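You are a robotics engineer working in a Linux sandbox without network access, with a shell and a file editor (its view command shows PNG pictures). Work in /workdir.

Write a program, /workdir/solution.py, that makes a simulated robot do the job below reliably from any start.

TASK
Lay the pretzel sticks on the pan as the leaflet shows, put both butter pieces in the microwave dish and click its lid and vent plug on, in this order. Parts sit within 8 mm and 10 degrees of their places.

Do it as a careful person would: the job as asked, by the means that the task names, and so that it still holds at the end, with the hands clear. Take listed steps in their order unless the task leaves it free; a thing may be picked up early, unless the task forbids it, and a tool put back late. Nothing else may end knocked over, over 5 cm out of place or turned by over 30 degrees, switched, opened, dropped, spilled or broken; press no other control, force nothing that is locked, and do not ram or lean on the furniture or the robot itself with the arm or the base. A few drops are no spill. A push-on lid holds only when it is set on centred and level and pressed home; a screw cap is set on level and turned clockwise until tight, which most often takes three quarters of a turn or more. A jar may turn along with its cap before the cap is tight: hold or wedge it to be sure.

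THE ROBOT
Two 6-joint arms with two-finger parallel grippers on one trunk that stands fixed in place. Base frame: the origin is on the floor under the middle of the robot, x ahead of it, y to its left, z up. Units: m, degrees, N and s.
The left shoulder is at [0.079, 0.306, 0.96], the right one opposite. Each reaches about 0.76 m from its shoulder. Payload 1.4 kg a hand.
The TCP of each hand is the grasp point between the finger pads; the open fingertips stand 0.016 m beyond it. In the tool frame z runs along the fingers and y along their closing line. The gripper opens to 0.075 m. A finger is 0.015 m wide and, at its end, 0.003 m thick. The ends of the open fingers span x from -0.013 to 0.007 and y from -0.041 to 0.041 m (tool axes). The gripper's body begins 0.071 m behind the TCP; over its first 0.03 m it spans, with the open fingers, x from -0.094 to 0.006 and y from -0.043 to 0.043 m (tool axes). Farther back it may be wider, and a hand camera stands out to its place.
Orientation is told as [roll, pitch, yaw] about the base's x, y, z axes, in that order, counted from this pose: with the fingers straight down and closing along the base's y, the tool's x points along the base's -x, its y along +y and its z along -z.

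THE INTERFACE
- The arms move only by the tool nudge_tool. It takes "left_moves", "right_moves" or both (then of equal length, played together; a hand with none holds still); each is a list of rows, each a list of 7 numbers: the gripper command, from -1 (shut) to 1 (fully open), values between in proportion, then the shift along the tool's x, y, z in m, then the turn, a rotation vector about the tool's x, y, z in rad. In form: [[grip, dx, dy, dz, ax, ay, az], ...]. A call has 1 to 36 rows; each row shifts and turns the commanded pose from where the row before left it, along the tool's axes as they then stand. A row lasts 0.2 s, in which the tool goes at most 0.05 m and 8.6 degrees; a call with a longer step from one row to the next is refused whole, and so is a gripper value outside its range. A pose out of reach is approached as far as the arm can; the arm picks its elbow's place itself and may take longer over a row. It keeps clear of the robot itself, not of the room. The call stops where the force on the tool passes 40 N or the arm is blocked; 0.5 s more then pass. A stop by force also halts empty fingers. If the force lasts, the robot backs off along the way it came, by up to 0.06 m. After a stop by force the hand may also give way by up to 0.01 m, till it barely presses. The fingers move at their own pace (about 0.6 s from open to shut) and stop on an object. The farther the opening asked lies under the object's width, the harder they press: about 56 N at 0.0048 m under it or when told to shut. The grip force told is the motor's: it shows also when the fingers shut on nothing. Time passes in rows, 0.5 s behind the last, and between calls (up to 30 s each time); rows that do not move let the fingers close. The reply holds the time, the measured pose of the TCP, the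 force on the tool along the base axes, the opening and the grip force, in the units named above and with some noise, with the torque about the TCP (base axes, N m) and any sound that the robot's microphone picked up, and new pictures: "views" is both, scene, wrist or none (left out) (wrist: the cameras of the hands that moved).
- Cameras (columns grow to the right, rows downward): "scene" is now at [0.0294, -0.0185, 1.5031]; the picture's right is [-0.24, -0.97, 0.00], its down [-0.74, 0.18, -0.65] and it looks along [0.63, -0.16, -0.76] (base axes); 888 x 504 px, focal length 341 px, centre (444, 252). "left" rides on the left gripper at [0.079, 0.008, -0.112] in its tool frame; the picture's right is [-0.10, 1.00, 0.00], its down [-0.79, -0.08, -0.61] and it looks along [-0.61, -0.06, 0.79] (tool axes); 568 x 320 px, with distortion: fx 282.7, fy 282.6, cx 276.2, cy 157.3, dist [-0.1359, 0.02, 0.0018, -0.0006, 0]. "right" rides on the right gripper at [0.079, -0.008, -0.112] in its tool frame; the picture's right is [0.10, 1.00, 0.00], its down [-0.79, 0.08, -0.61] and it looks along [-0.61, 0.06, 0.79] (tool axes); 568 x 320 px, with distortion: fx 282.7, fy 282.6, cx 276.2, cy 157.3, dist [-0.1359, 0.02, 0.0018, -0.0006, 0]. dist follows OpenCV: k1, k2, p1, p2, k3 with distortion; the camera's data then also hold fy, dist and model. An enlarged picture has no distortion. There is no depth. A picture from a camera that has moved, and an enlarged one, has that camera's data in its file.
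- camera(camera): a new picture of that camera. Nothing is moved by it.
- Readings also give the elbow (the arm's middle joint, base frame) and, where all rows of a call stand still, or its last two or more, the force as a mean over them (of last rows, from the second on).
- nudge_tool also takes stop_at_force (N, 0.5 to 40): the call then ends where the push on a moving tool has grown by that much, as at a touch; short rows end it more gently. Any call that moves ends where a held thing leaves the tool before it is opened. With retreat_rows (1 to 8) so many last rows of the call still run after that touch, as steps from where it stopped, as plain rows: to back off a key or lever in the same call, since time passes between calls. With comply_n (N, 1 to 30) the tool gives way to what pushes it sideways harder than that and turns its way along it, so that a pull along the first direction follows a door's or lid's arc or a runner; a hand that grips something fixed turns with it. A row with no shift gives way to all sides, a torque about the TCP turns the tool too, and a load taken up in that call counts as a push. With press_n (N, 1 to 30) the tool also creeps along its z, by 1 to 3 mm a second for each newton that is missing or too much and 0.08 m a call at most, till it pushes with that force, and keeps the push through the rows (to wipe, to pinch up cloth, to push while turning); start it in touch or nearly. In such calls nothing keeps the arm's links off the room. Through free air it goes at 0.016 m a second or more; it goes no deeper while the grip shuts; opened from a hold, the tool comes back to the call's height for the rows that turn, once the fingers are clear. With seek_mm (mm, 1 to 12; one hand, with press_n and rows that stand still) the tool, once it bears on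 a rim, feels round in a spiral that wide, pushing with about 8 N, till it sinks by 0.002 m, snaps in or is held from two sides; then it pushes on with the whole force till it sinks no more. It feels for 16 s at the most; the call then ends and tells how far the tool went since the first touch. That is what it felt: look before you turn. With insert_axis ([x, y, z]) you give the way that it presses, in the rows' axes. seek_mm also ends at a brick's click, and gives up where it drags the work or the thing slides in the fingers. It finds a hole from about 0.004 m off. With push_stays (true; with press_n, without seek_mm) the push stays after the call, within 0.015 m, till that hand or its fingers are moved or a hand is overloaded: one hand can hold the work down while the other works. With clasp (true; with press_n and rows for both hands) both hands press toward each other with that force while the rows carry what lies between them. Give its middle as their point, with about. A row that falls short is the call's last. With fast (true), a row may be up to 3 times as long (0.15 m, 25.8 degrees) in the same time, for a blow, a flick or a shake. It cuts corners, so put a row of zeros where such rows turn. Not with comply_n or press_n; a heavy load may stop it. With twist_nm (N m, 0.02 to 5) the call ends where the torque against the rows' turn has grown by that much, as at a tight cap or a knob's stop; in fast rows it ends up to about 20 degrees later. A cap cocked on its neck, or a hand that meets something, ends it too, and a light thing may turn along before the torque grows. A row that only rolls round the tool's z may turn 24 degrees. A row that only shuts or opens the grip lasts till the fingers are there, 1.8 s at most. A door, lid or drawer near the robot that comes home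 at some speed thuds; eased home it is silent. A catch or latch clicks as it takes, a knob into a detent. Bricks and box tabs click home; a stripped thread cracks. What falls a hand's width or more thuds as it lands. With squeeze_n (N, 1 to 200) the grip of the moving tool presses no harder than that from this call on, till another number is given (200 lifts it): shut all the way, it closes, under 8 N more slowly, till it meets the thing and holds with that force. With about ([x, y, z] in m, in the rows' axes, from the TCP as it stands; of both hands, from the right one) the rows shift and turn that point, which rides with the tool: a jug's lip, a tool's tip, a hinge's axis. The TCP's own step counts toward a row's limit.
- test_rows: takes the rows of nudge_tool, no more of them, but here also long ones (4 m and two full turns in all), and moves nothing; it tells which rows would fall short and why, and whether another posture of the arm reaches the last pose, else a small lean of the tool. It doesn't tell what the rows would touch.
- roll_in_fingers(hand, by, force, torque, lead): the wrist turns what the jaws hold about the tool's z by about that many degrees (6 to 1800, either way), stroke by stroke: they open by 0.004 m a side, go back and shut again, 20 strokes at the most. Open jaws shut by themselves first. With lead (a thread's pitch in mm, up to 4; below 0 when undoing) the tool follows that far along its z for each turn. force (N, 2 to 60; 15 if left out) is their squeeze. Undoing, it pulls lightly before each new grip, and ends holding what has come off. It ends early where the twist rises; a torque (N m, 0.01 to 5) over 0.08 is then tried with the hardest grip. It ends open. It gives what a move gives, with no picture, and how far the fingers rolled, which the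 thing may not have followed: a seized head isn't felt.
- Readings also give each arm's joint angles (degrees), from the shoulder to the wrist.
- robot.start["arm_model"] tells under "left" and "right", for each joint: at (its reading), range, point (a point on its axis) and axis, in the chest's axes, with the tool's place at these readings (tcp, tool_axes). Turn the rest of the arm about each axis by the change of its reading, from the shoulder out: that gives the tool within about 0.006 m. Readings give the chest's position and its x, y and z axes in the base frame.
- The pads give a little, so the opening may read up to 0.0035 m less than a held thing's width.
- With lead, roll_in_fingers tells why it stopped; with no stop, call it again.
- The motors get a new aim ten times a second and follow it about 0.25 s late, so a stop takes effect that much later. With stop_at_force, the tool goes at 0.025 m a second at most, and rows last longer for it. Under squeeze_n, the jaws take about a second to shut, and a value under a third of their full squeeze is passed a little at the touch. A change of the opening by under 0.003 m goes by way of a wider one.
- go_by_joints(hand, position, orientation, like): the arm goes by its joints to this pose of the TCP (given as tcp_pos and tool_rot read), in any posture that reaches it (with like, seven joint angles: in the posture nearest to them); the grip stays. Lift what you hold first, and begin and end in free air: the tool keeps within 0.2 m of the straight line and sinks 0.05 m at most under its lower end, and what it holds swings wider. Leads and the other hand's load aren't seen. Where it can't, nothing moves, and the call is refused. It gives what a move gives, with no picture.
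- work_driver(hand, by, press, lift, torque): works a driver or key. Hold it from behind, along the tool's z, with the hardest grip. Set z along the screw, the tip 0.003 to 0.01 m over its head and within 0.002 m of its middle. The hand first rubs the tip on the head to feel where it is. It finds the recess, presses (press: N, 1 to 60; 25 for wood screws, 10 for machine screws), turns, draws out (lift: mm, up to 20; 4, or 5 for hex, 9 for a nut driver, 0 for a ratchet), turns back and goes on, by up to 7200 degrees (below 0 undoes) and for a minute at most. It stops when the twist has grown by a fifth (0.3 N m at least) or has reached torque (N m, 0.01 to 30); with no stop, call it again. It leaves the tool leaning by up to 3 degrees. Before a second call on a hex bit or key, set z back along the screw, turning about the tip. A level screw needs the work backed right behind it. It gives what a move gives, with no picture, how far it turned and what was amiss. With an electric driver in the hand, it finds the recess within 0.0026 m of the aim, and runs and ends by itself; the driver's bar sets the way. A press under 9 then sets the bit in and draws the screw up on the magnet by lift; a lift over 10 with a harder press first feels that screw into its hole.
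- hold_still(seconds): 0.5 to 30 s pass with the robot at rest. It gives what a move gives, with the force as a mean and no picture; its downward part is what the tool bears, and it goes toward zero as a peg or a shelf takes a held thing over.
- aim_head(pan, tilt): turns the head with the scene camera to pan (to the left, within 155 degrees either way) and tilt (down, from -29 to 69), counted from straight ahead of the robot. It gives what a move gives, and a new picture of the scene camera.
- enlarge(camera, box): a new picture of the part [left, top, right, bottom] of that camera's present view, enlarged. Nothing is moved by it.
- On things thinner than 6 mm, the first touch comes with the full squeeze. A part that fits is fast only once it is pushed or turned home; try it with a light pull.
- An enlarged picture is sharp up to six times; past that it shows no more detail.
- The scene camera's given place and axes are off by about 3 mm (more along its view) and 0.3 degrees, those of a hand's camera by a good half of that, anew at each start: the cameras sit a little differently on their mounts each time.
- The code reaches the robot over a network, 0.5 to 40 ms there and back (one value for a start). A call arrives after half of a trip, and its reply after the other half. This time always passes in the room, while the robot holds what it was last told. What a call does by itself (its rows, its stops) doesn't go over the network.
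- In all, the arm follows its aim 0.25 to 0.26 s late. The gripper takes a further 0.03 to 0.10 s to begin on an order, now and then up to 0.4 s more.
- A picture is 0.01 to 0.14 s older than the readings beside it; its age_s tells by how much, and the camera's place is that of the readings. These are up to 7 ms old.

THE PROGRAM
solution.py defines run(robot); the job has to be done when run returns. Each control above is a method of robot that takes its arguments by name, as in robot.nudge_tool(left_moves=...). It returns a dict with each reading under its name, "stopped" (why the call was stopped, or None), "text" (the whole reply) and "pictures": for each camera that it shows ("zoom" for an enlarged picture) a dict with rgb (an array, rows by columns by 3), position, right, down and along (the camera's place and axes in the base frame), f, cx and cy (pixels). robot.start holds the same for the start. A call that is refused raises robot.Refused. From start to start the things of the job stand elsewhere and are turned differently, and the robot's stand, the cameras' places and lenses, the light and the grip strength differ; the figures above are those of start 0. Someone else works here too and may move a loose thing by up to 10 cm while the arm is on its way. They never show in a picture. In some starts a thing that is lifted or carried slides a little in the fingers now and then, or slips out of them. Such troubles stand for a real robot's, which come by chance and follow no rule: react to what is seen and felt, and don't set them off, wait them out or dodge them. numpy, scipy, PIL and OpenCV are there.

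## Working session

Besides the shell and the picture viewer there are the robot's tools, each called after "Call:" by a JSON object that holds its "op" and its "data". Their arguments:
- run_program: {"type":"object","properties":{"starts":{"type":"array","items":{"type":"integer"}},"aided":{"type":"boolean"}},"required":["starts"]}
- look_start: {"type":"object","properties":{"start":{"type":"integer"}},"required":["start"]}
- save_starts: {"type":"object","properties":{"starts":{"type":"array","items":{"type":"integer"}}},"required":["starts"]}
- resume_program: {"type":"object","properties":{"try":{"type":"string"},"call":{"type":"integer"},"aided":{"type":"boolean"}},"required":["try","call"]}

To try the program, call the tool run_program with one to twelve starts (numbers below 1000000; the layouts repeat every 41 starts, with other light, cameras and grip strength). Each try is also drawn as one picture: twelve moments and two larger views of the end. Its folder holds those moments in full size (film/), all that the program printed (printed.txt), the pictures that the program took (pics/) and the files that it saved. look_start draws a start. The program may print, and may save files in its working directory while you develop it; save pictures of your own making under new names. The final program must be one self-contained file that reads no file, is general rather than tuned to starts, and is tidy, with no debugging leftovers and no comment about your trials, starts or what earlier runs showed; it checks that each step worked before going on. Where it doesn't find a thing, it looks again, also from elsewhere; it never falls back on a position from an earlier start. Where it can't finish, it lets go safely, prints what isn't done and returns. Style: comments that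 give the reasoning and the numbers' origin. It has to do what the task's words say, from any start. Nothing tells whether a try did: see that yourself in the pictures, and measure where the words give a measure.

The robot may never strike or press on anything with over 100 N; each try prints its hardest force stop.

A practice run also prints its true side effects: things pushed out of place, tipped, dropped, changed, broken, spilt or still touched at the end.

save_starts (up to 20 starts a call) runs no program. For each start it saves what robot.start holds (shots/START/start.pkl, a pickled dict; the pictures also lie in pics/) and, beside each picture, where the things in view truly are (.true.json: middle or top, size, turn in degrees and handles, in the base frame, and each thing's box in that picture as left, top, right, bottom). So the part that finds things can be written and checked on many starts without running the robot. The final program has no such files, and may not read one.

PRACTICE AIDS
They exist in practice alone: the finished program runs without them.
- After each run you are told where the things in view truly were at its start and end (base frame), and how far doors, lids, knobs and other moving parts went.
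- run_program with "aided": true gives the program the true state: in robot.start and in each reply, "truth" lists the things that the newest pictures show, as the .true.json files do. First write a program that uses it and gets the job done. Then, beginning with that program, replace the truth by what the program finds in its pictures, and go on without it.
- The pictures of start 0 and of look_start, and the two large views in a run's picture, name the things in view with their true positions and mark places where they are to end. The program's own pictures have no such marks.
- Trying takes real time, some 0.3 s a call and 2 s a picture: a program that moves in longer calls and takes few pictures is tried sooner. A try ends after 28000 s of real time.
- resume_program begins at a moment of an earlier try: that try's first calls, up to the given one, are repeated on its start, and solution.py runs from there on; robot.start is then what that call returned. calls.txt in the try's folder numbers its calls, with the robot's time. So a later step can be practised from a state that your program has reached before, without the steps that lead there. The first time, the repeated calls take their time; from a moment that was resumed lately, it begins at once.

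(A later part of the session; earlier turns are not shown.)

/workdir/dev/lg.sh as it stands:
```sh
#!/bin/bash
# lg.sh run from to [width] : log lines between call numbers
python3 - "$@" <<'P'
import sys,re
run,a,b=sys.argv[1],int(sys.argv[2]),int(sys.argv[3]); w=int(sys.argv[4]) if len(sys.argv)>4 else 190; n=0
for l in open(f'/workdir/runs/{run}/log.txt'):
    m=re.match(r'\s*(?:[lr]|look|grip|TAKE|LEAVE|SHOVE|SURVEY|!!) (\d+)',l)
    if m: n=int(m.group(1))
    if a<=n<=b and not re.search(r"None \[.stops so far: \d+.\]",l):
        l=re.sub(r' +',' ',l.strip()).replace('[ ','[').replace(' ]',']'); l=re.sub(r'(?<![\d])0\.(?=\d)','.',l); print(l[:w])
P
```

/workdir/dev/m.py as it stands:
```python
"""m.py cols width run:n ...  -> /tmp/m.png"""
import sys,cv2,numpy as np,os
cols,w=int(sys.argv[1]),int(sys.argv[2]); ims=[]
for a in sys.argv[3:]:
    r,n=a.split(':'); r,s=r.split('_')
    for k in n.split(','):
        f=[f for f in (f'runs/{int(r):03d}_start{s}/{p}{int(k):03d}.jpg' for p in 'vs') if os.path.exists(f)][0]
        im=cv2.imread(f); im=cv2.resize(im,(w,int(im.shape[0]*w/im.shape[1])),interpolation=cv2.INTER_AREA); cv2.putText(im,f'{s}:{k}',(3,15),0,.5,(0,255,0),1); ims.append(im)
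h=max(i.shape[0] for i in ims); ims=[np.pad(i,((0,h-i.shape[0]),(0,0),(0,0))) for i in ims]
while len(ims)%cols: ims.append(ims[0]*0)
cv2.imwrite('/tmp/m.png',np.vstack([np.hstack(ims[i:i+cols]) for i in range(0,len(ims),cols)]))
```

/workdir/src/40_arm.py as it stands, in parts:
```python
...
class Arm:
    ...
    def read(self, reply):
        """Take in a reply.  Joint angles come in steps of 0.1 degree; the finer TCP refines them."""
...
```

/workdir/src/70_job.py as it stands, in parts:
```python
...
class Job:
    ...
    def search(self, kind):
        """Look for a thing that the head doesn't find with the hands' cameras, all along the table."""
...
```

View /tmp/m.png

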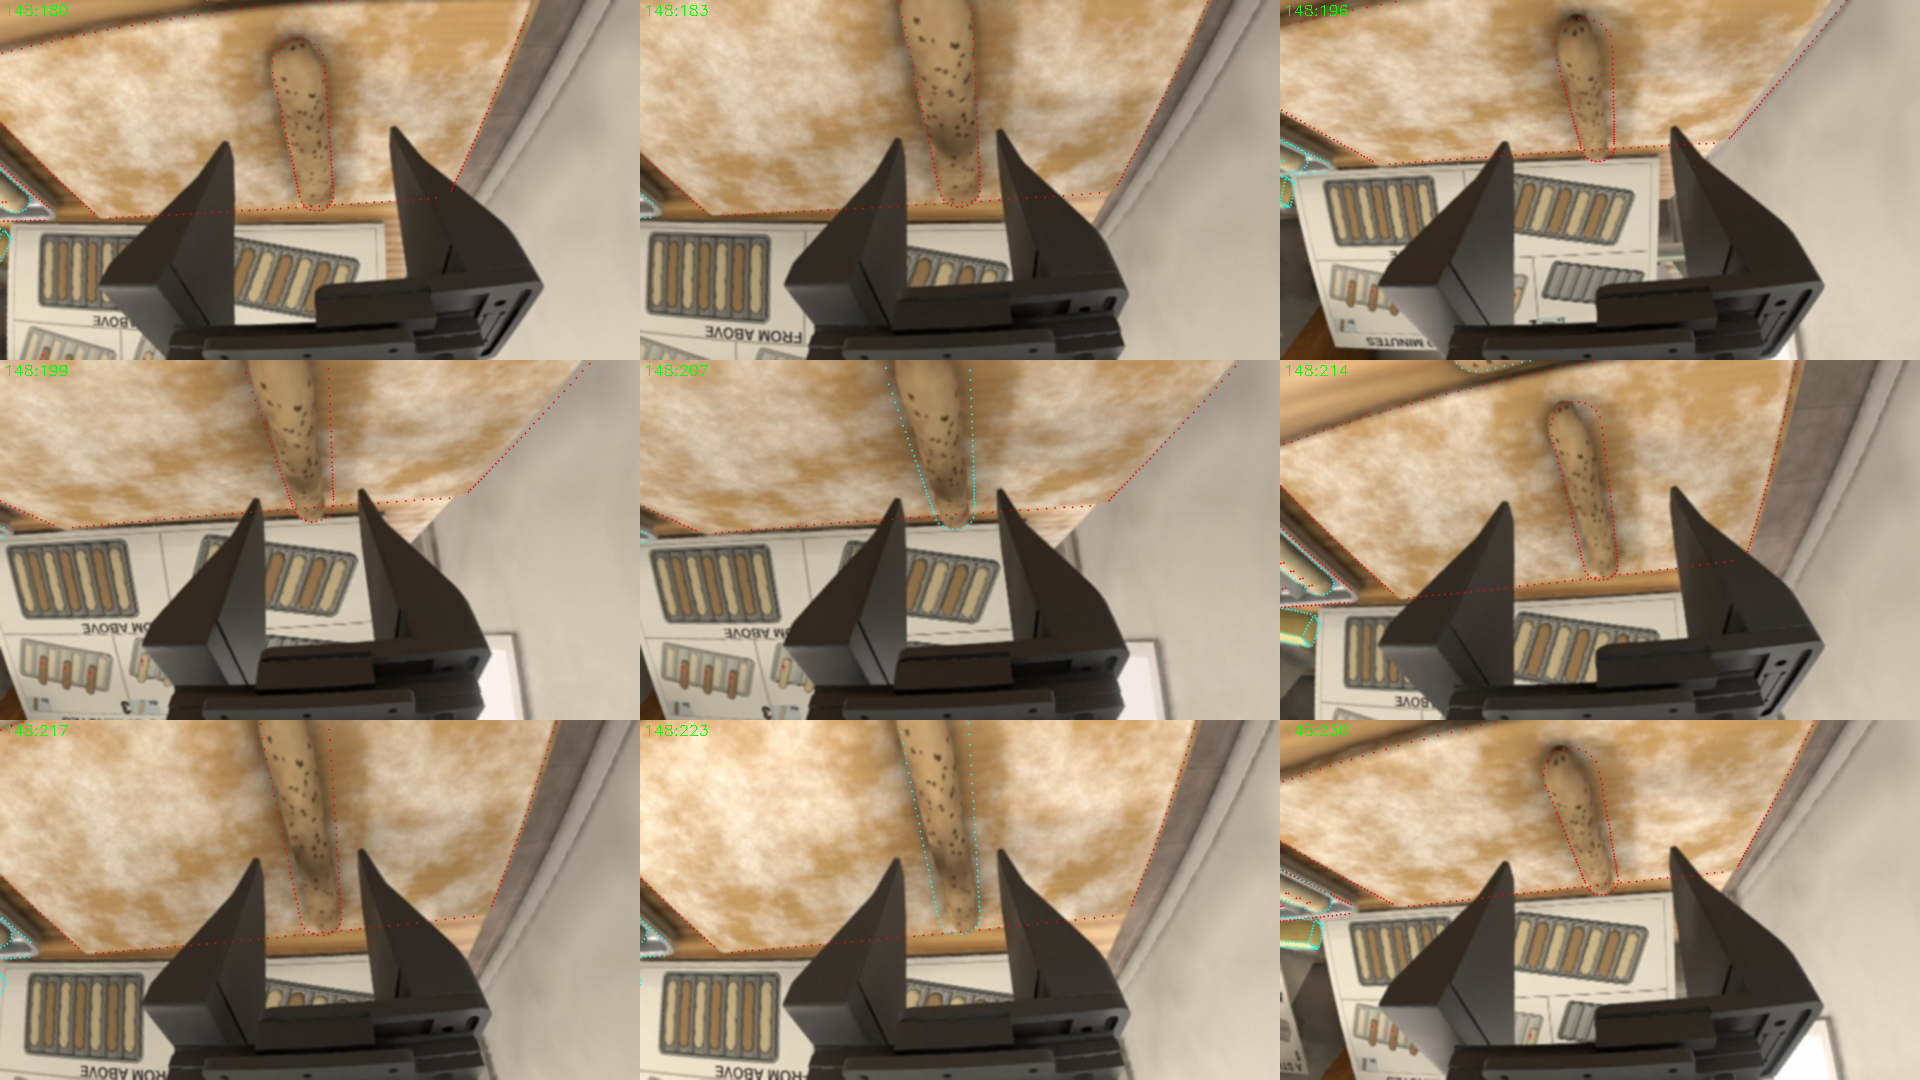

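```bash
cd /workdir && cat > dev/grips.py <<'E'
import glob,re,sys,collections,numpy as np
rows=[]
for f in sorted(glob.glob('runs/0[23]*_start*/log.txt')):
    L=open(f).read().split('\n')
    for i,l in enumerate(L):
        m=re.match(r"   grip (\d+) \((0\.0\d+), 2\) \{'squeeze_n': ([\d.]+)\} gap ([\d.]+) ([\d.]+)",l)
        if m and float(m[3])<5:
            prev=[x for x in L[:i] if x.startswith('   grip')][-1:]
            nxt=[re.search(r'gap ([\d.]+)',x)[1] for x in L[i+1:i+8] if 'gap' in x][:3]
            rows.append((f[5:-8],int(m[1]),float(m[2]),float(m[3]),float(m[4]),float(m[5]),'left the tool' in L[i-1],prev and re.search(r'gap ([\d.]+)',prev[0])[1],nxt))
print(len(rows)); print(collections.Counter((r[2],r[3]) for r in rows))
g=np.array([r[4] for r in rows]); F=np.array([r[5] for r in rows])
for lo in np.arange(19,28,0.5):
    s=(g>=lo)&(g<lo+.5)
    if s.any(): print(lo,s.sum(),'F',np.percentile(F[s],[0,25,50,75,100]))
for r in rows:
    if r[4]<23 or r[6]: print(r)
E
python3 dev/grips.py
```

```text
525
Counter({(0.02, 2.0): 417, (0.021, 1.5): 96, (0.018000000000000002, 3.0): 6, (0.019000000000000003, 2.5): 3, (0.019, 2.5): 3})
19.5 6 F [0.2   0.225 0.3   0.6   2.9  ]
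20.0 12 F [ 0.   0.1  0.2  5.8 11.5]
20.5 8 F [0.6   4.    4.55  4.925 5.9  ]
21.0 21 F [0.4 4.3 4.8 5.3 6.1]
21.5 18 F [0.   4.55 5.15 5.4  6.9 ]
22.0 98 F [1.8 4.6 4.9 5.2 6.1]
22.5 122 F [0.  3.6 3.8 4.1 4.8]
23.0 11 F [0.  1.4 2.2 3.2 4. ]
23.5 89 F [0.  2.2 2.5 2.7 3.3]
24.0 72 F [0.1 1.6 1.8 2.  2.4]
24.5 39 F [1.2 1.5 1.7 2.  2.6]
25.0 15 F [0.6  0.9  1.1  1.35 1.8 ]
('027_start12', 73, 0.021, 1.5, 22.8, 3.6, False, '31.2', ['22.8', '22.8', '22.8'])
('027_start12', 97, 0.021, 1.5, 22.8, 3.6, False, '31.7', ['22.8', '22.8', '22.8'])
('027_start12', 123, 0.021, 1.5, 22.8, 4.0, False, '31.7', ['22.8', '22.8', '22.8'])
('027_start12', 149, 0.021, 1.5, 22.8, 4.1, False, '31.7', ['22.8', '22.8', '22.8'])
('027_start12', 200, 0.021, 1.5, 22.8, 3.5, False, '31.9', ['22.8', '22.8', '22.8'])
('027_start12', 229, 0.021, 1.5, 22.8, 4.0, False, '31.7', ['22.8', '22.8', '22.8'])
('027_start12', 256, 0.021, 1.5, 22.6, 4.0, False, '31.7', ['22.6', '22.6', '22.6'])
('027_start42', 43, 0.021, 1.5, 22.6, 3.5, False, [], ['22.6', '22.6', '22.6'])
('027_start42', 69, 0.021, 1.5, 22.6, 3.6, False, '31.6', ['22.6', '22.6', '22.6'])
('027_start42', 98, 0.021, 1.5, 22.6, 4.4, False, '32.0', ['22.6', '22.6', '22.6'])
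('027_start42', 137, 0.021, 1.5, 20.3, 0.0, False, '31.6', ['44.5', '44.5', '44.5'])
('027_start42', 161, 0.02, 2.0, 20.3, 0.0, False, '44.5', ['44.1', '44.1', '44.1'])
('027_start42', 227, 0.021, 1.5, 21.5, 0.0, True, '31.2', ['31.6', '31.6', '31.6'])
('027_start42', 277, 0.021, 1.5, 21.1, 0.4, False, '31.6', ['44.9', '44.9', '44.9'])
('027_start42', 291, 0.02, 2.0, 20.3, 0.2, False, '44.9', ['44.1', '44.1', '44.1'])
('027_start42', 311, 0.019000000000000003, 2.5, 18.3, 2.7, False, '44.1', ['44.5', '44.5', '44.5'])
('027_start42', 326, 0.018000000000000002, 3.0, 17.9, 0.1, True, '44.5', ['28.1', '28.1', '28.1'])
('027_start42', 342, 0.018000000000000002, 3.0, 17.5, 0.5, False, '28.1', ['44.5', '44.5', '44.5'])
('027_start42', 356, 0.018000000000000002, 3.0, 18.3, 0.1, False, '44.5', ['44.5', '44.5', '44.5'])
('027_start42', 372, 0.018000000000000002, 3.0, 18.3, 0.0, False, '44.5', ['44.1', '44.1', '44.1'])
('027_start42', 395, 0.018000000000000002, 3.0, 17.5, 0.5, False, '44.1', ['44.9', '44.9', '44.9'])
('027_start42', 409, 0.018000000000000002, 3.0, 17.9, 0.3, False, '44.9', ['44.9', '44.9', '44.9'])
('027_start44', 113, 0.021, 1.5, 22.4, 4.3, False, '31.6', ['22.4', '22.4', '22.4'])
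('027_start44', 141, 0.021, 1.5, 22.8, 3.9, False, '31.3', ['22.8', '22.8', '22.8'])
('027_start44', 229, 0.021, 1.5, 22.8, 3.9, False, '31.3', ['22.8', '22.8', '22.8'])
('027_start44', 369, 0.021, 1.5, 22.8, 2.7, False, '26.9', ['22.8', '22.8', '22.8'])
('027_start46', 41, 0.021, 1.5, 21.3, 6.1, False, [], ['21.3', '21.3', '21.3'])
('027_start46', 94, 0.021, 1.5, 22.8, 3.4, False, '31.2', ['22.8', '22.8', '22.8'])
('027_start46', 133, 0.021, 1.5, 22.4, 4.2, False, '31.5', ['22.4', '22.4', '22.4'])
('027_start46', 156, 0.021, 1.5, 22.8, 3.5, False, '31.5', ['22.8', '22.8', '22.8'])
('027_start46', 179, 0.021, 1.5, 22.8, 3.7, False, '31.5', ['22.8', '22.8', '22.8'])
('027_start46', 203, 0.021, 1.5, 22.4, 4.2, False, '31.5', ['22.4', '22.4', '22.4'])
('027_start47', 71, 0.021, 1.5, 22.8, 4.5, False, '31.2', ['22.8', '22.8', '22.8'])
('027_start47', 100, 0.021, 1.5, 22.4, 4.0, False, '32.0', ['22.4', '22.4', '22.4'])
('027_start47', 205, 0.021, 1.5, 22.8, 3.6, False, '31.6', ['22.8', '22.8', '22.8'])
('027_start47', 233, 0.021, 1.5, 22.8, 3.6, False, '32.0', ['22.8', '22.8', '22.8'])
('027_start48', 41, 0.021, 1.5, 22.7, 3.9, False, [], ['22.7', '22.7', '22.7'])
('027_start48', 92, 0.021, 1.5, 22.0, 5.3, False, '30.4', ['22.0', '22.0', '22.0'])
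('027_start48', 119, 0.021, 1.5, 22.7, 3.5, False, '31.1', ['22.7', '22.7', '22.7'])
('027_start48', 147, 0.021, 1.5, 22.4, 3.9, False, '31.8', ['22.4', '22.4', '22.4'])
('027_start48', 226, 0.021, 1.5, 22.7, 3.5, False, '31.1', ['20.3', '30.4', '30.4'])
('027_start48', 244, 0.02, 2.0, 22.4, 3.7, False, '30.4', ['22.7', '22.7', '22.7'])
('027_start50', 41, 0.021, 1.5, 22.1, 5.1, False, [], ['22.1', '22.1', '22.1'])
('027_start50', 96, 0.021, 1.5, 22.7, 4.0, False, '31.7', ['22.7', '22.7', '22.7'])
('027_start50', 124, 0.021, 1.5, 22.4, 5.2, False, '31.7', ['22.4', '22.4', '22.4'])
('027_start50', 173, 0.021, 1.5, 22.9, 3.4, False, '31.0', ['22.9', '22.9', '22.9'])
('027_start55', 44, 0.021, 1.5, 22.7, 3.7, False, [], ['22.7', '22.7', '22.7'])
('027_start55', 173, 0.02, 2.0, 22.7, 3.5, False, '31.0', ['22.7', '22.7', '22.7'])
('027_start55', 216, 0.02, 2.0, 22.4, 4.5, False, '31.0', ['22.4', '22.4', '22.4'])
('027_start55', 270, 0.021, 1.5, 24.0, 0.1, True, '19.2', ['31.4', '31.4', '31.4'])
('027_start55', 285, 0.021, 1.5, 23.7, 0.0, True, '31.4', ['31.4', '31.4', '31.4'])
('027_start55', 308, 0.021, 1.5, 21.8, 2.7, False, '31.4', ['21.8', '21.8', '21.8'])
('027_start58', 43, 0.021, 1.5, 21.7, 3.7, False, [], ['21.7', '21.7', '21.7'])
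('027_start58', 96, 0.02, 2.0, 20.8, 5.0, False, '30.1', ['20.8', '20.8'])
('027_start58', 148, 0.02, 2.0, 22.6, 4.1, False, '31.0', ['22.6', '22.6'])
('027_start58', 210, 0.019000000000000003, 2.5, 21.7, 2.2, False, '29.5', ['21.7', '21.7'])
('027_start58', 340, 0.021, 1.5, 22.9, 3.5, False, '19.2', ['22.9', '22.9'])
('027_start66', 61, 0.02, 2.0, 22.8, 3.3, False, '30.4', ['22.8', '22.8', '22.8'])
('027_start66', 84, 0.021, 1.5, 22.8, 4.1, False, '31.6', ['22.8', '22.8', '22.8'])
('027_start66', 159, 0.021, 1.5, 22.8, 3.6, False, '31.8', ['22.8', '22.8', '22.8'])
('027_start66', 189, 0.021, 1.5, 22.5, 4.0, False, '31.8', ['22.5', '22.5', '22.5'])
('027_start71', 43, 0.021, 1.5, 22.6, 4.4, False, [], ['22.6', '22.6', '22.6'])
('027_start71', 68, 0.021, 1.5, 22.6, 3.6, False, '31.6', ['22.6', '22.6', '22.9'])
('027_start71', 98, 0.021, 1.5, 22.9, 3.8, False, '31.6', ['22.9', '22.9', '22.9'])
('027_start71', 124, 0.021, 1.5, 22.6, 4.0, False, '31.9', ['22.6', '22.6', '22.6'])
('027_start71', 152, 0.021, 1.5, 22.6, 3.1, False, '31.6', ['22.6', '22.6', '22.6'])
('027_start71', 181, 0.021, 1.5, 22.9, 4.3, False, '31.6', ['22.9', '22.9', '22.9'])
('027_start71', 262, 0.021, 1.5, 22.9, 4.4, False, '31.3', ['22.6', '22.6', '22.6'])
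('027_start71', 291, 0.021, 1.5, 22.9, 4.2, False, '31.6', ['22.9', '22.9', '22.9'])
('027_start73', 42, 0.021, 1.5, 22.1, 5.1, False, [], ['22.1', '22.1', '22.1'])
('027_start73', 94, 0.021, 1.5, 22.9, 3.8, False, '31.7', ['22.9', '22.9', '22.9'])
('027_start73', 119, 0.021, 1.5, 22.6, 3.9, False, '31.7', ['22.6', '22.6', '22.6'])
('027_start73', 170, 0.021, 1.5, 22.6, 4.0, False, '31.5', ['22.6', '22.6', '22.6'])
('029_start101', 42, 0.02, 2.0, 22.6, 4.0, False, [], ['22.6', '22.6', '22.6'])
('029_start101', 71, 0.02, 2.0, 22.2, 4.8, False, '31.6', ['22.2', '22.2', '22.2'])
('029_start101', 97, 0.02, 2.0, 21.5, 5.3, False, '30.8', ['21.5', '21.5', '21.5'])
('029_start101', 146, 0.02, 2.0, 22.6, 4.7, False, '32.0', ['22.6', '22.6', '22.6'])
('029_start101', 170, 0.02, 2.0, 22.6, 3.7, False, '31.6', ['22.6', '22.6', '22.6'])
('029_start104', 58, 0.019, 2.5, 22.3, 4.7, False, '29.5', ['22.3', '22.3', '22.3'])
('029_start104', 84, 0.02, 2.0, 22.0, 5.3, False, '31.3', ['22.0', '22.0', '22.0'])
('029_start104', 109, 0.02, 2.0, 22.6, 3.8, False, '31.0', ['22.6', '22.6', '22.6'])
('029_start104', 159, 0.02, 2.0, 22.3, 4.2, False, '31.3', ['22.3', '22.3', '22.3'])
('029_start104', 209, 0.02, 2.0, 22.6, 4.1, False, '31.3', ['22.6', '22.6', '22.6'])
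('029_start104', 237, 0.02, 2.0, 22.0, 4.9, False, '31.6', ['22.0', '22.0', '22.0'])
('029_start104', 264, 0.02, 2.0, 22.3, 4.9, False, '31.0', ['22.3', '22.3', '22.3'])
('029_start107', 69, 0.02, 2.0, 22.8, 4.1, False, '30.6', ['22.8', '22.8', '22.8'])
('029_start107', 136, 0.02, 2.0, 22.8, 4.1, False, '31.3', ['22.8', '22.8', '22.8'])
('029_start107', 187, 0.02, 2.0, 22.8, 3.9, False, '31.1', ['22.8', '22.8', '22.8'])
('029_start112', 70, 0.02, 2.0, 22.1, 5.1, False, '31.7', ['22.1', '22.1', '22.1'])
('029_start112', 94, 0.02, 2.0, 22.1, 5.3, False, '31.2', ['22.1', '22.1', '22.1'])
('029_start112', 120, 0.02, 2.0, 22.6, 4.8, False, '31.2', ['22.6', '22.6', '22.6'])
('029_start112', 202, 0.02, 2.0, 22.9, 3.5, False, '31.7', ['22.9', '22.9', '22.9'])
('029_start83', 42, 0.02, 2.0, 22.1, 4.8, False, [], ['22.1', '22.1', '22.1'])
('029_start83', 69, 0.02, 2.0, 22.2, 4.7, False, '30.8', ['22.2', '22.1', '22.1'])
('029_start83', 145, 0.02, 2.0, 22.9, 4.3, False, '31.9', ['22.8', '22.8', '22.8'])
('029_start83', 170, 0.02, 2.0, 22.8, 3.5, False, '31.8', ['22.8', '22.8', '22.8'])
('029_start84', 42, 0.02, 2.0, 22.1, 5.2, False, [], ['22.1', '22.1', '22.1'])
('029_start84', 102, 0.02, 2.0, 21.1, 5.4, False, '32.0', ['21.1', '20.9', '20.9'])
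('029_start84', 148, 0.02, 2.0, 22.8, 3.6, False, '31.8', ['22.8', '22.8', '22.8'])
('029_start87', 41, 0.02, 2.0, 22.1, 5.1, False, [], ['22.1', '22.1', '22.1'])
('029_start87', 137, 0.02, 2.0, 22.1, 4.9, False, '30.7', ['22.1', '22.1', '22.1'])
('029_start87', 161, 0.02, 2.0, 22.1, 5.7, False, '31.9', ['22.1', '22.1', '22.1'])
('029_start89', 43, 0.02, 2.0, 22.0, 5.2, False, [], ['22.0', '22.0', '22.0'])
('029_start89', 154, 0.02, 2.0, 22.9, 3.7, False, '31.7', ['22.9', '22.9', '22.9'])
('029_start90', 41, 0.02, 2.0, 22.9, 3.6, False, [], ['22.9', '22.9', '22.9'])
('029_start90', 108, 0.02, 2.0, 22.9, 4.2, False, '31.2', ['22.9', '22.9', '22.9'])
('029_start90', 208, 0.02, 2.0, 21.3, 3.9, False, '31.7', ['21.3', '21.3', '21.3'])
('029_start90', 236, 0.02, 2.0, 22.6, 3.7, False, '30.7', ['22.6', '22.6', '22.6'])
('029_start90', 263, 0.02, 2.0, 22.6, 4.2, False, '31.7', ['22.6', '22.6', '22.6'])
('029_start92', 93, 0.02, 2.0, 22.2, 4.9, False, '31.6', ['22.2', '22.2', '21.8'])
('029_start92', 148, 0.02, 2.0, 21.5, 6.9, False, '31.6', ['21.5', '21.5', '21.5'])
('029_start92', 175, 0.02, 2.0, 21.5, 6.7, False, '31.2', ['21.5', '21.5', '21.5'])
('029_start96', 41, 0.02, 2.0, 22.2, 5.0, False, [], ['22.1', '22.1', '22.2'])
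('029_start96', 66, 0.02, 2.0, 22.6, 3.9, False, '31.0', ['22.6', '22.6', '22.6'])
('029_start96', 89, 0.02, 2.0, 22.2, 5.4, False, '31.5', ['22.2', '22.2', '22.2'])
('029_start96', 112, 0.02, 2.0, 20.3, 7.9, False, '31.2', ['20.3', '20.3', '20.3'])
('029_start96', 136, 0.02, 2.0, 22.2, 5.0, False, '30.7', ['22.2', '22.2', '22.2'])
('029_start96', 159, 0.02, 2.0, 22.7, 3.6, False, '30.6', ['22.7', '22.7', '22.7'])
('029_start96', 214, 0.02, 2.0, 21.0, 3.8, False, '17.9', ['21.0', '21.0', '21.0'])
('029_start97', 92, 0.02, 2.0, 22.2, 4.6, False, '31.4', ['22.2', '22.2', '22.2'])
('029_start97', 117, 0.02, 2.0, 22.6, 4.2, False, '30.8', ['22.6', '22.6', '22.6'])
('029_start97', 234, 0.02, 2.0, 22.2, 4.3, False, '31.7', ['22.2', '22.2', '22.2'])
('031_start107', 55, 0.02, 2.0, 22.1, 4.8, False, [], ['22.1', '22.1', '22.1'])
('031_start107', 84, 0.02, 2.0, 22.0, 5.7, False, '30.7', ['22.0', '22.0', '22.0'])
('031_start107', 113, 0.02, 2.0, 22.1, 5.8, False, '31.0', ['22.1', '22.1', '22.1'])
('031_start107', 162, 0.02, 2.0, 22.8, 3.7, False, '31.4', ['22.8', '22.8', '22.8'])
('031_start41', 42, 0.02, 2.0, 22.2, 5.4, False, [], ['22.2', '22.2', '22.2'])
('031_start41', 67, 0.02, 2.0, 22.9, 4.3, False, '30.7', ['22.9', '22.9', '22.9'])
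('031_start41', 269, 0.02, 2.0, 19.6, 2.9, True, '30.3', ['30.3', '30.3', '30.3'])
('031_start41', 286, 0.02, 2.0, 21.5, 5.1, True, '30.3', ['30.3', '30.3', '30.3'])
('031_start41', 301, 0.02, 2.0, 22.9, 0.1, True, '30.3', ['30.3', '30.3', '30.3'])
('031_start41', 316, 0.02, 2.0, 23.3, 0.0, True, '30.3', ['30.3', '30.3', '30.3'])
('031_start57', 70, 0.02, 2.0, 22.0, 4.5, False, '31.3', ['22.0', '22.0', '22.0'])
('031_start57', 96, 0.02, 2.0, 22.4, 4.8, False, '30.9', ['22.4', '22.4', '22.4'])
('031_start57', 178, 0.02, 2.0, 22.5, 4.7, False, '30.8', ['22.5', '22.5', '22.5'])
('031_start61', 72, 0.02, 2.0, 22.3, 5.2, False, '31.9', ['22.3', '22.3', '22.3'])
('031_start61', 176, 0.02, 2.0, 22.5, 4.1, False, '31.9', ['22.5', '22.5', '22.5'])
('031_start62', 44, 0.02, 2.0, 22.0, 5.7, False, [], ['22.0', '22.0', '22.0'])
('031_start62', 125, 0.02, 2.0, 20.8, 3.7, False, '31.5', ['20.8', '20.8', '20.8'])
('031_start62', 205, 0.02, 2.0, 22.5, 4.6, False, '31.2', ['22.5', '22.5', '22.5'])
('031_start62', 233, 0.02, 2.0, 22.5, 4.2, False, '31.5', ['22.5', '22.5', '22.5'])
('031_start64', 41, 0.02, 2.0, 22.6, 3.8, False, [], ['22.6', '22.6', '22.6'])
('031_start64', 109, 0.02, 2.0, 22.4, 4.2, False, '31.5', ['22.4', '22.4', '22.4'])
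('031_start64', 188, 0.02, 2.0, 22.2, 5.1, False, '31.5', ['22.2', '22.2', '22.2'])
('031_start64', 215, 0.02, 2.0, 22.4, 4.4, False, '31.0', ['22.4', '22.4', '22.4'])
('031_start65', 44, 0.02, 2.0, 22.0, 5.4, False, [], ['22.0', '22.0', '22.0'])
('031_start65', 70, 0.02, 2.0, 22.0, 5.3, False, '31.2', ['22.0', '22.0', '22.0'])
('031_start65', 100, 0.02, 2.0, 22.0, 4.6, False, '31.2', ['22.0', '22.0', '22.0'])
('031_start65', 157, 0.02, 2.0, 22.4, 4.5, False, '31.7', ['22.4', '22.4', '22.4'])
('031_start65', 185, 0.02, 2.0, 22.2, 4.5, False, '31.5', ['22.2', '22.2', '22.2'])
('031_start67', 43, 0.02, 2.0, 22.2, 4.9, False, [], ['22.2', '22.2', '22.2'])
('031_start67', 99, 0.02, 2.0, 22.5, 4.4, False, '31.5', ['22.5', '22.5', '22.5'])
('031_start67', 154, 0.02, 2.0, 22.8, 3.7, False, '31.5', ['22.8', '22.8', '22.8'])
('031_start68', 109, 0.02, 2.0, 20.9, 4.7, False, '30.1', ['21.1', '20.9', '21.1'])
('031_start68', 173, 0.02, 2.0, 22.7, 4.3, False, '31.2', ['22.7', '22.7', '22.7'])
('031_start68', 223, 0.02, 2.0, 22.9, 3.5, False, '31.2', ['22.7', '22.7', '22.7'])
('031_start68', 249, 0.02, 2.0, 22.0, 4.7, False, '31.7', ['22.0', '22.0', '22.0'])
('031_start70', 42, 0.02, 2.0, 21.1, 4.5, False, [], ['21.4', '21.1', '21.1'])
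('031_start70', 68, 0.02, 2.0, 22.7, 2.6, False, '31.4', ['22.7', '22.7', '22.7'])
('031_start70', 181, 0.02, 2.0, 22.1, 5.0, False, '31.4', ['22.1', '22.1', '22.1'])
('031_start70', 207, 0.02, 2.0, 21.1, 4.5, False, '31.0', ['21.1', '21.1', '21.1'])
('031_start70', 256, 0.02, 2.0, 22.1, 4.9, False, '31.4', ['22.1', '22.1', '22.1'])
('031_start72', 42, 0.02, 2.0, 21.9, 4.4, False, [], ['21.9', '21.9', '21.9'])
('031_start72', 67, 0.02, 2.0, 21.9, 5.1, False, '30.9', ['21.9', '21.9', '21.9'])
('031_start72', 91, 0.02, 2.0, 22.8, 4.1, False, '32.0', ['22.8', '22.8', '22.8'])
('031_start72', 119, 0.02, 2.0, 22.3, 4.8, False, '31.6', ['22.3', '22.3', '22.3'])
('031_start74', 42, 0.02, 2.0, 22.1, 5.1, False, [], ['22.1', '22.1', '22.1'])
('031_start74', 69, 0.02, 2.0, 20.7, 5.9, False, '30.5', ['20.7', '20.7', '20.7'])
('031_start74', 95, 0.02, 2.0, 22.1, 4.6, False, '31.4', ['22.1', '22.1', '22.1'])
('031_start74', 121, 0.02, 2.0, 22.7, 3.9, False, '31.1', ['22.7', '22.7', '22.7'])
('031_start74', 148, 0.02, 2.0, 21.0, 5.3, False, '31.9', ['21.0', '21.0', '21.0'])
('032_start41', 45, 0.02, 2.0, 22.2, 5.2, False, '44.0', ['22.2', '22.2'])
('032_start41', 91, 0.02, 2.0, 22.6, 3.5, False, '44.0', ['22.6', '22.6'])
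('032_start41', 136, 0.02, 2.0, 22.9, 3.6, False, '45.1', ['22.9', '22.9'])
('032_start41', 168, 0.02, 2.0, 22.2, 4.6, False, '45.1', ['22.2', '22.2'])
('032_start41', 197, 0.02, 2.0, 22.6, 4.2, False, '38.5', ['22.6', '22.6', '22.6'])
('032_start41', 218, 0.02, 2.0, 21.1, 5.2, False, '37.7', ['21.1', '21.1'])
('032_start75', 43, 0.02, 2.0, 22.0, 5.2, False, '44.0', ['22.0', '22.0'])
('032_start75', 70, 0.02, 2.0, 21.1, 5.6, False, '37.8', ['21.1', '21.1', '21.1'])
('032_start75', 187, 0.02, 2.0, 22.6, 4.1, False, '43.7', ['22.6', '22.6'])
('032_start75', 269, 0.02, 2.0, 22.3, 4.2, False, '33.8', ['22.0', '22.3', '22.0'])
('032_start75', 291, 0.02, 2.0, 22.9, 3.9, False, '45.0', ['22.9', '22.9'])
('032_start75', 351, 0.02, 2.0, 21.1, 5.0, False, '33.5', ['21.1', '21.1', '21.1'])
('032_start76', 43, 0.02, 2.0, 22.1, 4.4, False, '44.0', ['22.1', '22.1'])
('032_start76', 88, 0.02, 2.0, 22.1, 5.6, False, '44.0', ['22.1', '22.1', '22.1'])
('032_start76', 238, 0.02, 2.0, 22.8, 4.2, False, '44.9', ['22.8', '22.8'])
('032_start76', 314, 0.02, 2.0, 22.1, 5.0, False, '44.0', ['22.1', '22.1'])
('032_start76', 344, 0.02, 2.0, 22.3, 4.7, False, '44.9', ['22.3', '22.3'])
('032_start76', 370, 0.02, 2.0, 22.8, 3.2, False, '33.0', ['22.8', '22.8', '31.8'])
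('032_start77', 44, 0.02, 2.0, 22.2, 4.7, False, '44.1', ['22.2', '22.2'])
('032_start77', 92, 0.02, 2.0, 22.8, 3.5, False, '44.1', ['22.8', '22.8'])
('032_start77', 124, 0.02, 2.0, 22.8, 3.7, False, '45.0', ['22.8', '22.8'])
('032_start77', 202, 0.02, 2.0, 22.8, 3.8, False, '45.0', ['22.8', '22.8'])
('032_start77', 253, 0.02, 2.0, 22.2, 5.2, False, '44.1', ['22.2', '22.2'])
('032_start77', 279, 0.02, 2.0, 22.5, 4.4, False, '44.7', ['22.5', '22.5'])
('032_start77', 307, 0.02, 2.0, 21.0, 4.3, True, '33.6', ['31.2', '31.2', '31.2'])
('032_start77', 323, 0.02, 2.0, 20.4, 5.1, False, '33.0', ['20.4', '20.1', '20.1'])
('032_start78', 211, 0.02, 2.0, 21.8, 5.0, False, '43.9', ['21.8', '21.8'])
('032_start78', 284, 0.02, 2.0, 22.4, 4.4, False, '44.5', ['22.4', '22.4'])
('032_start79', 67, 0.02, 2.0, 21.9, 5.4, False, '33.9', ['21.9', '21.9', '30.9'])
('032_start79', 86, 0.02, 2.0, 22.8, 3.4, False, '45.0', ['22.8', '22.8'])
('032_start79', 113, 0.02, 2.0, 22.2, 5.1, False, '44.1', ['22.2', '22.2'])
('032_start79', 179, 0.02, 2.0, 21.0, 4.7, False, '43.8', ['21.0', '21.0'])
('032_start79', 206, 0.02, 2.0, 22.8, 0.0, True, '39.0', ['30.3', '30.3', '30.3'])
('032_start79', 222, 0.02, 2.0, 22.8, 1.2, False, '37.8', ['22.8', '22.8', '31.8'])
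('032_start79', 241, 0.02, 2.0, 22.8, 3.7, False, '45.0', ['22.8', '22.8'])
('032_start79', 267, 0.02, 2.0, 21.9, 5.2, False, '43.8', ['21.9', '21.9'])
('033_start41', 88, 0.02, 2.0, 22.9, 3.9, False, '44.0', ['22.9', '22.9'])
('033_start41', 113, 0.02, 2.0, 22.2, 5.1, False, '42.9', ['22.2', '22.2'])
('033_start41', 195, 0.02, 2.0, 22.9, 3.4, False, '34.0', ['22.9', '31.1', '31.1'])
('033_start76', 90, 0.02, 2.0, 21.0, 5.8, False, '44.0', ['21.0', '21.0', '21.0'])
('033_start76', 116, 0.02, 2.0, 21.3, 4.8, False, '44.9', ['21.3', '21.3'])
('033_start76', 146, 0.02, 2.0, 21.0, 4.3, False, '44.9', ['21.0', '21.0', '30.9'])
('033_start76', 166, 0.02, 2.0, 22.1, 5.3, False, '44.0', ['22.1', '22.1', '22.1'])
('033_start76', 193, 0.02, 2.0, 22.1, 4.9, False, '44.9', ['22.1', '22.1'])
('033_start76', 252, 0.02, 2.0, 22.8, 4.2, False, '44.9', ['22.8', '22.8'])
('033_start76', 330, 0.02, 2.0, 22.7, 3.7, False, '44.9', ['22.7', '22.7', '22.7'])
('033_start78', 44, 0.02, 2.0, 22.1, 4.5, False, '43.9', ['22.1', '22.1'])
('033_start78', 129, 0.02, 2.0, 21.8, 5.4, False, '44.9', ['21.8', '21.8'])
('033_start78', 163, 0.02, 2.0, 20.4, 11.5, True, '39.1', ['30.6', '30.6', '30.6'])
('033_start78', 179, 0.02, 2.0, 23.1, 0.2, True, '39.1', ['30.9', '30.9', '30.9'])
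('033_start78', 196, 0.02, 2.0, 22.4, 1.8, False, '34.0', ['22.4', '22.4', '22.4'])
('033_start78', 217, 0.02, 2.0, 22.1, 5.3, False, '43.9', ['22.1', '22.1'])
('033_start78', 371, 0.02, 2.0, 21.8, 5.5, False, '43.9', ['21.8', '21.8'])
('033_start78', 503, 0.02, 2.0, 20.4, 8.6, False, '43.9', ['20.4', '20.4', '31.3'])
('033_start80', 43, 0.02, 2.0, 22.2, 4.7, False, '43.9', ['22.2', '22.2'])
('033_start80', 94, 0.02, 2.0, 22.7, 3.6, False, '45.0', ['22.7', '22.7'])
('033_start80', 122, 0.02, 2.0, 22.2, 4.9, False, '43.9', ['22.1', '22.1'])
('033_start80', 150, 0.02, 2.0, 22.1, 5.2, False, '43.9', ['22.0', '22.0'])
('033_start80', 179, 0.02, 2.0, 22.7, 3.3, False, '33.0', ['22.7', '22.7', '31.9'])
('033_start80', 198, 0.02, 2.0, 22.7, 3.4, False, '45.0', ['22.7', '22.7'])
('033_start80', 224, 0.02, 2.0, 22.6, 4.3, False, '43.7', ['22.6', '22.6'])
('034_start116', 46, 0.02, 2.0, 22.1, 5.0, False, '44.0', ['22.1', '22.1', '22.1'])
('034_start116', 129, 0.02, 2.0, 20.0, 0.1, False, '45.0', ['44.0', '44.0', '44.0'])
('034_start116', 198, 0.02, 2.0, 22.2, 5.3, False, '44.0', ['22.2', '22.2', '22.2'])
('034_start116', 225, 0.02, 2.0, 22.7, 4.4, False, '43.5', ['22.7', '22.7', '22.7'])
('034_start116', 253, 0.02, 2.0, 22.6, 4.0, False, '45.1', ['22.6', '22.6', '22.6'])
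('034_start117', 78, 0.02, 2.0, 22.1, 5.3, False, '44.1', ['22.1', '22.1', '22.1'])
('034_start117', 164, 0.02, 2.0, 22.3, 5.4, False, '44.1', ['22.3', '22.3', '22.3'])
('034_start117', 191, 0.02, 2.0, 22.9, 3.6, False, '44.9', ['22.9', '19.9', '29.8'])
('034_start117', 210, 0.02, 2.0, 22.7, 3.6, False, '39.1', ['22.7', '22.7'])
('034_start117', 236, 0.02, 2.0, 21.8, 5.1, False, '43.7', ['21.8', '21.8', '21.8'])
('034_start117', 269, 0.02, 2.0, 22.9, 3.7, False, '44.9', ['22.7', '22.7', '22.9'])
('034_start117', 323, 0.02, 2.0, 21.0, 3.6, False, '43.9', ['21.0', '21.0', '21.0'])
('034_start118', 48, 0.02, 2.0, 22.7, 3.4, False, '44.0', ['22.7', '22.7', '22.7'])
('034_start118', 76, 0.02, 2.0, 22.7, 4.2, False, '44.0', ['22.7', '22.7', '22.7'])
('034_start118', 132, 0.02, 2.0, 21.0, 4.8, True, '43.6', ['31.0', '31.0', '31.0'])
('034_start118', 150, 0.02, 2.0, 22.8, 1.8, False, '44.5', ['22.8', '22.8', '22.8'])
('034_start118', 178, 0.02, 2.0, 22.6, 3.6, False, '44.8', ['22.6', '22.6', '22.6'])
('034_start118', 207, 0.02, 2.0, 22.8, 3.7, False, '45.0', ['22.8', '22.8', '22.8'])
('034_start118', 235, 0.02, 2.0, 22.1, 5.6, False, '43.9', ['22.1', '22.1', '22.1'])
('034_start120', 106, 0.02, 2.0, 22.1, 5.1, False, '44.0', ['22.1', '22.1', '22.1'])
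('034_start120', 136, 0.02, 2.0, 22.7, 4.2, False, '43.8', ['22.7', '22.7', '22.7'])
('034_start120', 197, 0.02, 2.0, 22.5, 4.4, False, '44.5', ['22.5', '22.5', '22.5'])
('034_start120', 226, 0.02, 2.0, 22.4, 4.6, False, '43.5', ['22.4', '22.4', '22.4'])
('034_start121', 45, 0.02, 2.0, 22.2, 4.9, False, '44.0', ['22.2', '22.2', '22.2'])
('034_start121', 72, 0.02, 2.0, 22.7, 4.4, False, '43.8', ['22.7', '22.7', '22.7'])
('034_start121', 98, 0.02, 2.0, 22.9, 3.2, False, '44.0', ['22.9', '22.9', '22.9'])
('034_start121', 207, 0.02, 2.0, 22.0, 4.9, False, '43.8', ['22.0', '22.0', '22.0'])
('034_start123', 67, 0.02, 2.0, 22.4, 4.3, False, '46.4', ['22.4', '22.4', '22.4'])
('034_start123', 92, 0.02, 2.0, 22.1, 4.8, False, '44.2', ['20.2', '30.4', '30.4'])
('034_start123', 110, 0.02, 2.0, 20.5, 0.6, False, '45.1', ['44.5', '44.5', '44.5'])
('034_start123', 208, 0.02, 2.0, 19.8, 0.2, False, '44.8', ['44.8', '44.8', '44.8'])
('034_start123', 226, 0.02, 2.0, 19.8, 0.2, False, '43.8', ['44.8', '44.8', '44.8'])
('034_start123', 348, 0.02, 2.0, 20.2, 0.2, False, '43.5', ['44.2', '44.2', '44.2'])
('034_start137', 73, 0.02, 2.0, 22.6, 4.1, False, '43.7', ['22.6', '22.6', '22.6'])
('034_start137', 127, 0.02, 2.0, 22.8, 3.7, False, '43.9', ['22.8', '22.8', '22.8'])
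('034_start137', 154, 0.02, 2.0, 22.8, 3.6, False, '43.9', ['22.8', '22.8', '22.8'])
('034_start137', 228, 0.02, 2.0, 20.4, 4.9, False, '43.2', ['20.4', '20.4', '20.4'])
('034_start140', 72, 0.02, 2.0, 21.9, 5.3, False, '43.8', ['21.9', '21.9', '21.9'])
('034_start140', 126, 0.02, 2.0, 22.9, 4.2, False, '45.1', ['22.9', '22.9', '22.9'])
('034_start140', 156, 0.02, 2.0, 22.4, 4.1, False, '44.5', ['22.4', '22.4', '22.4'])
('034_start140', 185, 0.02, 2.0, 22.7, 3.7, False, '45.1', ['22.7', '22.7', '22.7'])
('034_start140', 257, 0.02, 2.0, 20.8, 4.1, False, '45.0', ['20.8', '20.8', '20.8'])
('034_start148', 47, 0.02, 2.0, 22.1, 5.7, False, '43.9', ['22.1', '22.1', '22.1'])
('034_start148', 75, 0.02, 2.0, 22.1, 5.0, False, '43.9', ['22.1', '22.1', '22.1'])
('034_start148', 106, 0.02, 2.0, 22.1, 6.1, False, '43.8', ['22.1', '22.1', '22.1'])
('034_start148', 187, 0.02, 2.0, 20.4, 0.2, True, '43.7', ['30.4', '30.4', '30.4'])
('034_start148', 204, 0.02, 2.0, 19.9, 0.3, False, '45.0', ['43.9', '43.9', '43.9'])
('034_start148', 220, 0.02, 2.0, 19.5, 0.7, False, '45.1', ['44.5', '44.5', '44.5'])
('034_start148', 237, 0.02, 2.0, 20.1, 0.1, False, '44.9', ['44.1', '44.1', '44.1'])
('034_start148', 325, 0.02, 2.0, 19.6, 0.3, False, '44.7', ['44.5', '44.5', '44.5'])
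('034_start153', 191, 0.02, 2.0, 21.2, 3.8, True, '45.1', ['31.1', '31.1', '31.1'])
('034_start153', 209, 0.02, 2.0, 20.5, 4.9, False, '43.9', ['20.5', '20.5', '20.5'])
('034_start153', 240, 0.02, 2.0, 22.0, 5.4, False, '43.8', ['22.0', '22.0', '22.0'])
('034_start153', 266, 0.02, 2.0, 21.5, 6.1, False, '43.8', ['21.5', '21.5', '21.5'])
('034_start153', 296, 0.02, 2.0, 20.7, 4.4, False, '43.8', ['20.7', '20.7', '20.7'])
('034_start153', 324, 0.02, 2.0, 22.5, 3.6, False, '44.7', ['22.5', '22.5', '22.5'])
('034_start155', 64, 0.02, 2.0, 22.2, 4.7, False, '44.0', ['22.2', '22.2', '22.2'])
('034_start155', 92, 0.02, 2.0, 22.2, 4.9, False, '44.0', ['22.2', '22.2', '22.2'])
('034_start155', 117, 0.02, 2.0, 22.2, 5.0, False, '37.7', ['22.2', '22.2', '22.2'])
('034_start155', 233, 0.02, 2.0, 22.2, 5.1, False, '45.1', ['22.2', '21.1', '21.1'])
('034_start78', 47, 0.02, 2.0, 22.1, 4.1, False, '43.9', ['22.1', '22.1', '22.1'])
('034_start78', 75, 0.02, 2.0, 21.1, 5.4, False, '43.9', ['21.1', '21.1', '21.1'])
('034_start78', 210, 0.02, 2.0, 21.1, 5.2, False, '33.0', ['21.1', '21.1', '21.1'])
('034_start78', 230, 0.02, 2.0, 22.4, 4.5, False, '43.5', ['22.4', '23.5', '30.3'])
```

```bash
cd /workdir && dev/lg.sh 034_start123 83 118 190; python3 dev/m.py 3 640 34_123:85,88,101,104,113,191
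```

```text
SURVEY 83 15
TAKE 83 salted stick (.462 .417 .751 y13 t1) left cost 15.4 grasp (-.006 .000 .008 p40 y0 r0) to pan (-.041 .000 .015 y90 t0) t=547
l 84 n14 (.417 .406 .804 p39 y13 r-0) miss [-2.2 1.6 -2.5 .2 .4 -0.] F [-.1 -.1 1.9] gap 74.9
look 85 d [2.7 -1.3 .9 -.5 -.3 -0.] | DB 33/.74/7.3, SS 55/.52/3.8, xSS 56/.37/4.2, RS 35/.58/1.2, xRS 49/.37/.4, SS 76/.51/3.0
grip 86 (.0445,) {} gap 44.2 .1
l 87 n3 (.456 .416 .786 p39 y13 r-0) miss [1.7 1.1 .4 .4 -.2 -.1] F [-3.1 -1.1 1.2] gap 44.2
look 88 d [.2 -.1 -.2 .1 .1 -0.] | DB 22/.76/2.2, SS 40/.60/1.1, xSS 69/.29/2.4, SS 66/.57/1.1, xRS 33/.40/.6
l 89 n2 (.457 .416 .783 p39 y13 r-1) miss [.6 .2 -.1 .2 -.1 0.] F [.6 -.1 1.4] gap 44.2
l 90 n4 (.457 .416 .769 p39 y13 r-1) miss [-1. -.4 -.8 0. .2 -0.] F [.4 -.3 1.5] gap 44.2
l 91 n2 (.457 .416 .760 p39 y13 r-1) miss [-.2 -.1 -.3 .1 .1 -0.] F [-.6 .4 2.2] gap 44.2
grip 92 (.02, 2) {'squeeze_n': 2.0} gap 22.1 4.8
SETBACK the salted stick has left the fingers
l 93 n3 (.458 .416 .786 p40 y13 r-1) miss [-1.1 -.3 -1.6 0. -.1 0.] F [.1 .1 -2.6] gap 20.2
!! 95 None ['heard: thud']
grip 95 (.0305,) {} gap 30.4 .0
l 96 n5 (.457 .416 .825 p40 y13 r-1) miss [.2 -.2 -.8 .1 -.3 -0.] F [.7 -1.1 -2.3] gap 30.4
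l 97 n12 (.200 .500 .980 p10 y25 r0) miss [-.5 -1.6 -.9 .1 0. -.1] F [-1.8 -1.4 -.9] gap 30.4
SURVEY 99 15 salted stick (.533 .108 .750 y-0 t0) s.05
TAKE 99 salted stick (.533 .108 .750 y-0 t0) right cost 9.8 grasp (-.006 .000 .009 p35 y0 r0) to pan (-.041 .000 .015 y90 t0) t=670
r 100 n27 (.487 .111 .804 p35 y-6 r10) miss [3.1 .3 3.7 .4 -.2 -.1] F [.7 -.9 1.4] gap 74.9
look 101 d [-.1 -.6 -.9 -.1 .1 0.] | Pan 118/.54/1.2, xSS 46/.34/1.8, xSS 45/.34/1.3, xRS 69/.38/2.2, xRS 74/.28/2.7, SS 76/.31/.8
grip 102 (.0445,) {} gap 45.1 .0
r 103 n3 (.527 .103 .785 p35 y-5 r10) miss [.9 2.5 5.1 .3 -.7 0.] F [-5.9 -4.7 0.] gap 45.1
look 104 d [-.3 .3 -.4 -0. 0. 0.] | xPan 94/.29/3.0, SS 28/.45/1.4, xSS 28/.33/1.7, SS 63/.32/1.5, xRS 54/.37/1.6, xRS 64/.36/4.4
r 105 n2 (.526 .103 .782 p35 y-5 r10) miss [.4 -1.4 -2.5 -.3 -.2 0.] F [-4. -3.7 1.3] gap 45.1
r 106 n1 (.526 .103 .782 p35 y-5 r10) miss [1.2 1.2 4.5 .3 -.1 .1] F [-3.1 -2.7 -.8] gap 45.1
r 107 n2 (.526 .103 .782 p35 y-5 r10) miss [-1.9 -1.9 -5. -.2 .5 -.1] F [-7. -7.4 1.1] gap 45.1
r 108 n3 (.526 .105 .768 p35 y-5 r10) miss [3. .4 3.6 .6 -.5 -.1] F [.6 .2 .8] gap 45.1
r 109 n3 (.526 .106 .759 p35 y-5 r10) miss [-0. -.7 -1.2 0. 0. .1] F [-4. -5.3 .7] gap 45.1
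grip 110 (.02, 2) {'squeeze_n': 2.0} gap 20.5 .6
grip 111 (.0445,) {} gap 44.5 .1
r 112 n3 (.526 .101 .783 p35 y-5 r9) miss [-1.2 2.7 -1.6 .1 -.2 .3] F [3.8 2.7 -1.6] gap 44.5
look 113 d [-.3 -.7 -1.2 -.2 .1 -0.] | xPan 101/.43/1.5, SS 26/.49/2.4, xSS 68/.29/1.4, xRS 56/.37/3.6, xRS 58/.33/4.5
SETBACK the fingers missed the salted stick
r 115 n5 (.525 .098 .820 p35 y-5 r9) miss [1.1 .7 1. .1 -.1 -.3] F [-1.8 -1.5 -1.1] gap 44.5
r 116 n23 (.200 -.500 .980 p10 y-25 r0) miss [-1.2 -.4 -2.4 .3 .3 0.] F [-1.1 2. -2.1] gap 44.5
SURVEY 118 15 salted stick (.592 .352 .750 y90 t0) s.04
TAKE 118 salted stick (.532 .358 .751 y-0 t0) left cost 15.4 grasp (-.006 .000 .008 p40 y0 r0) to pan (-.041 .000 .015 y90 t0) t=815
```

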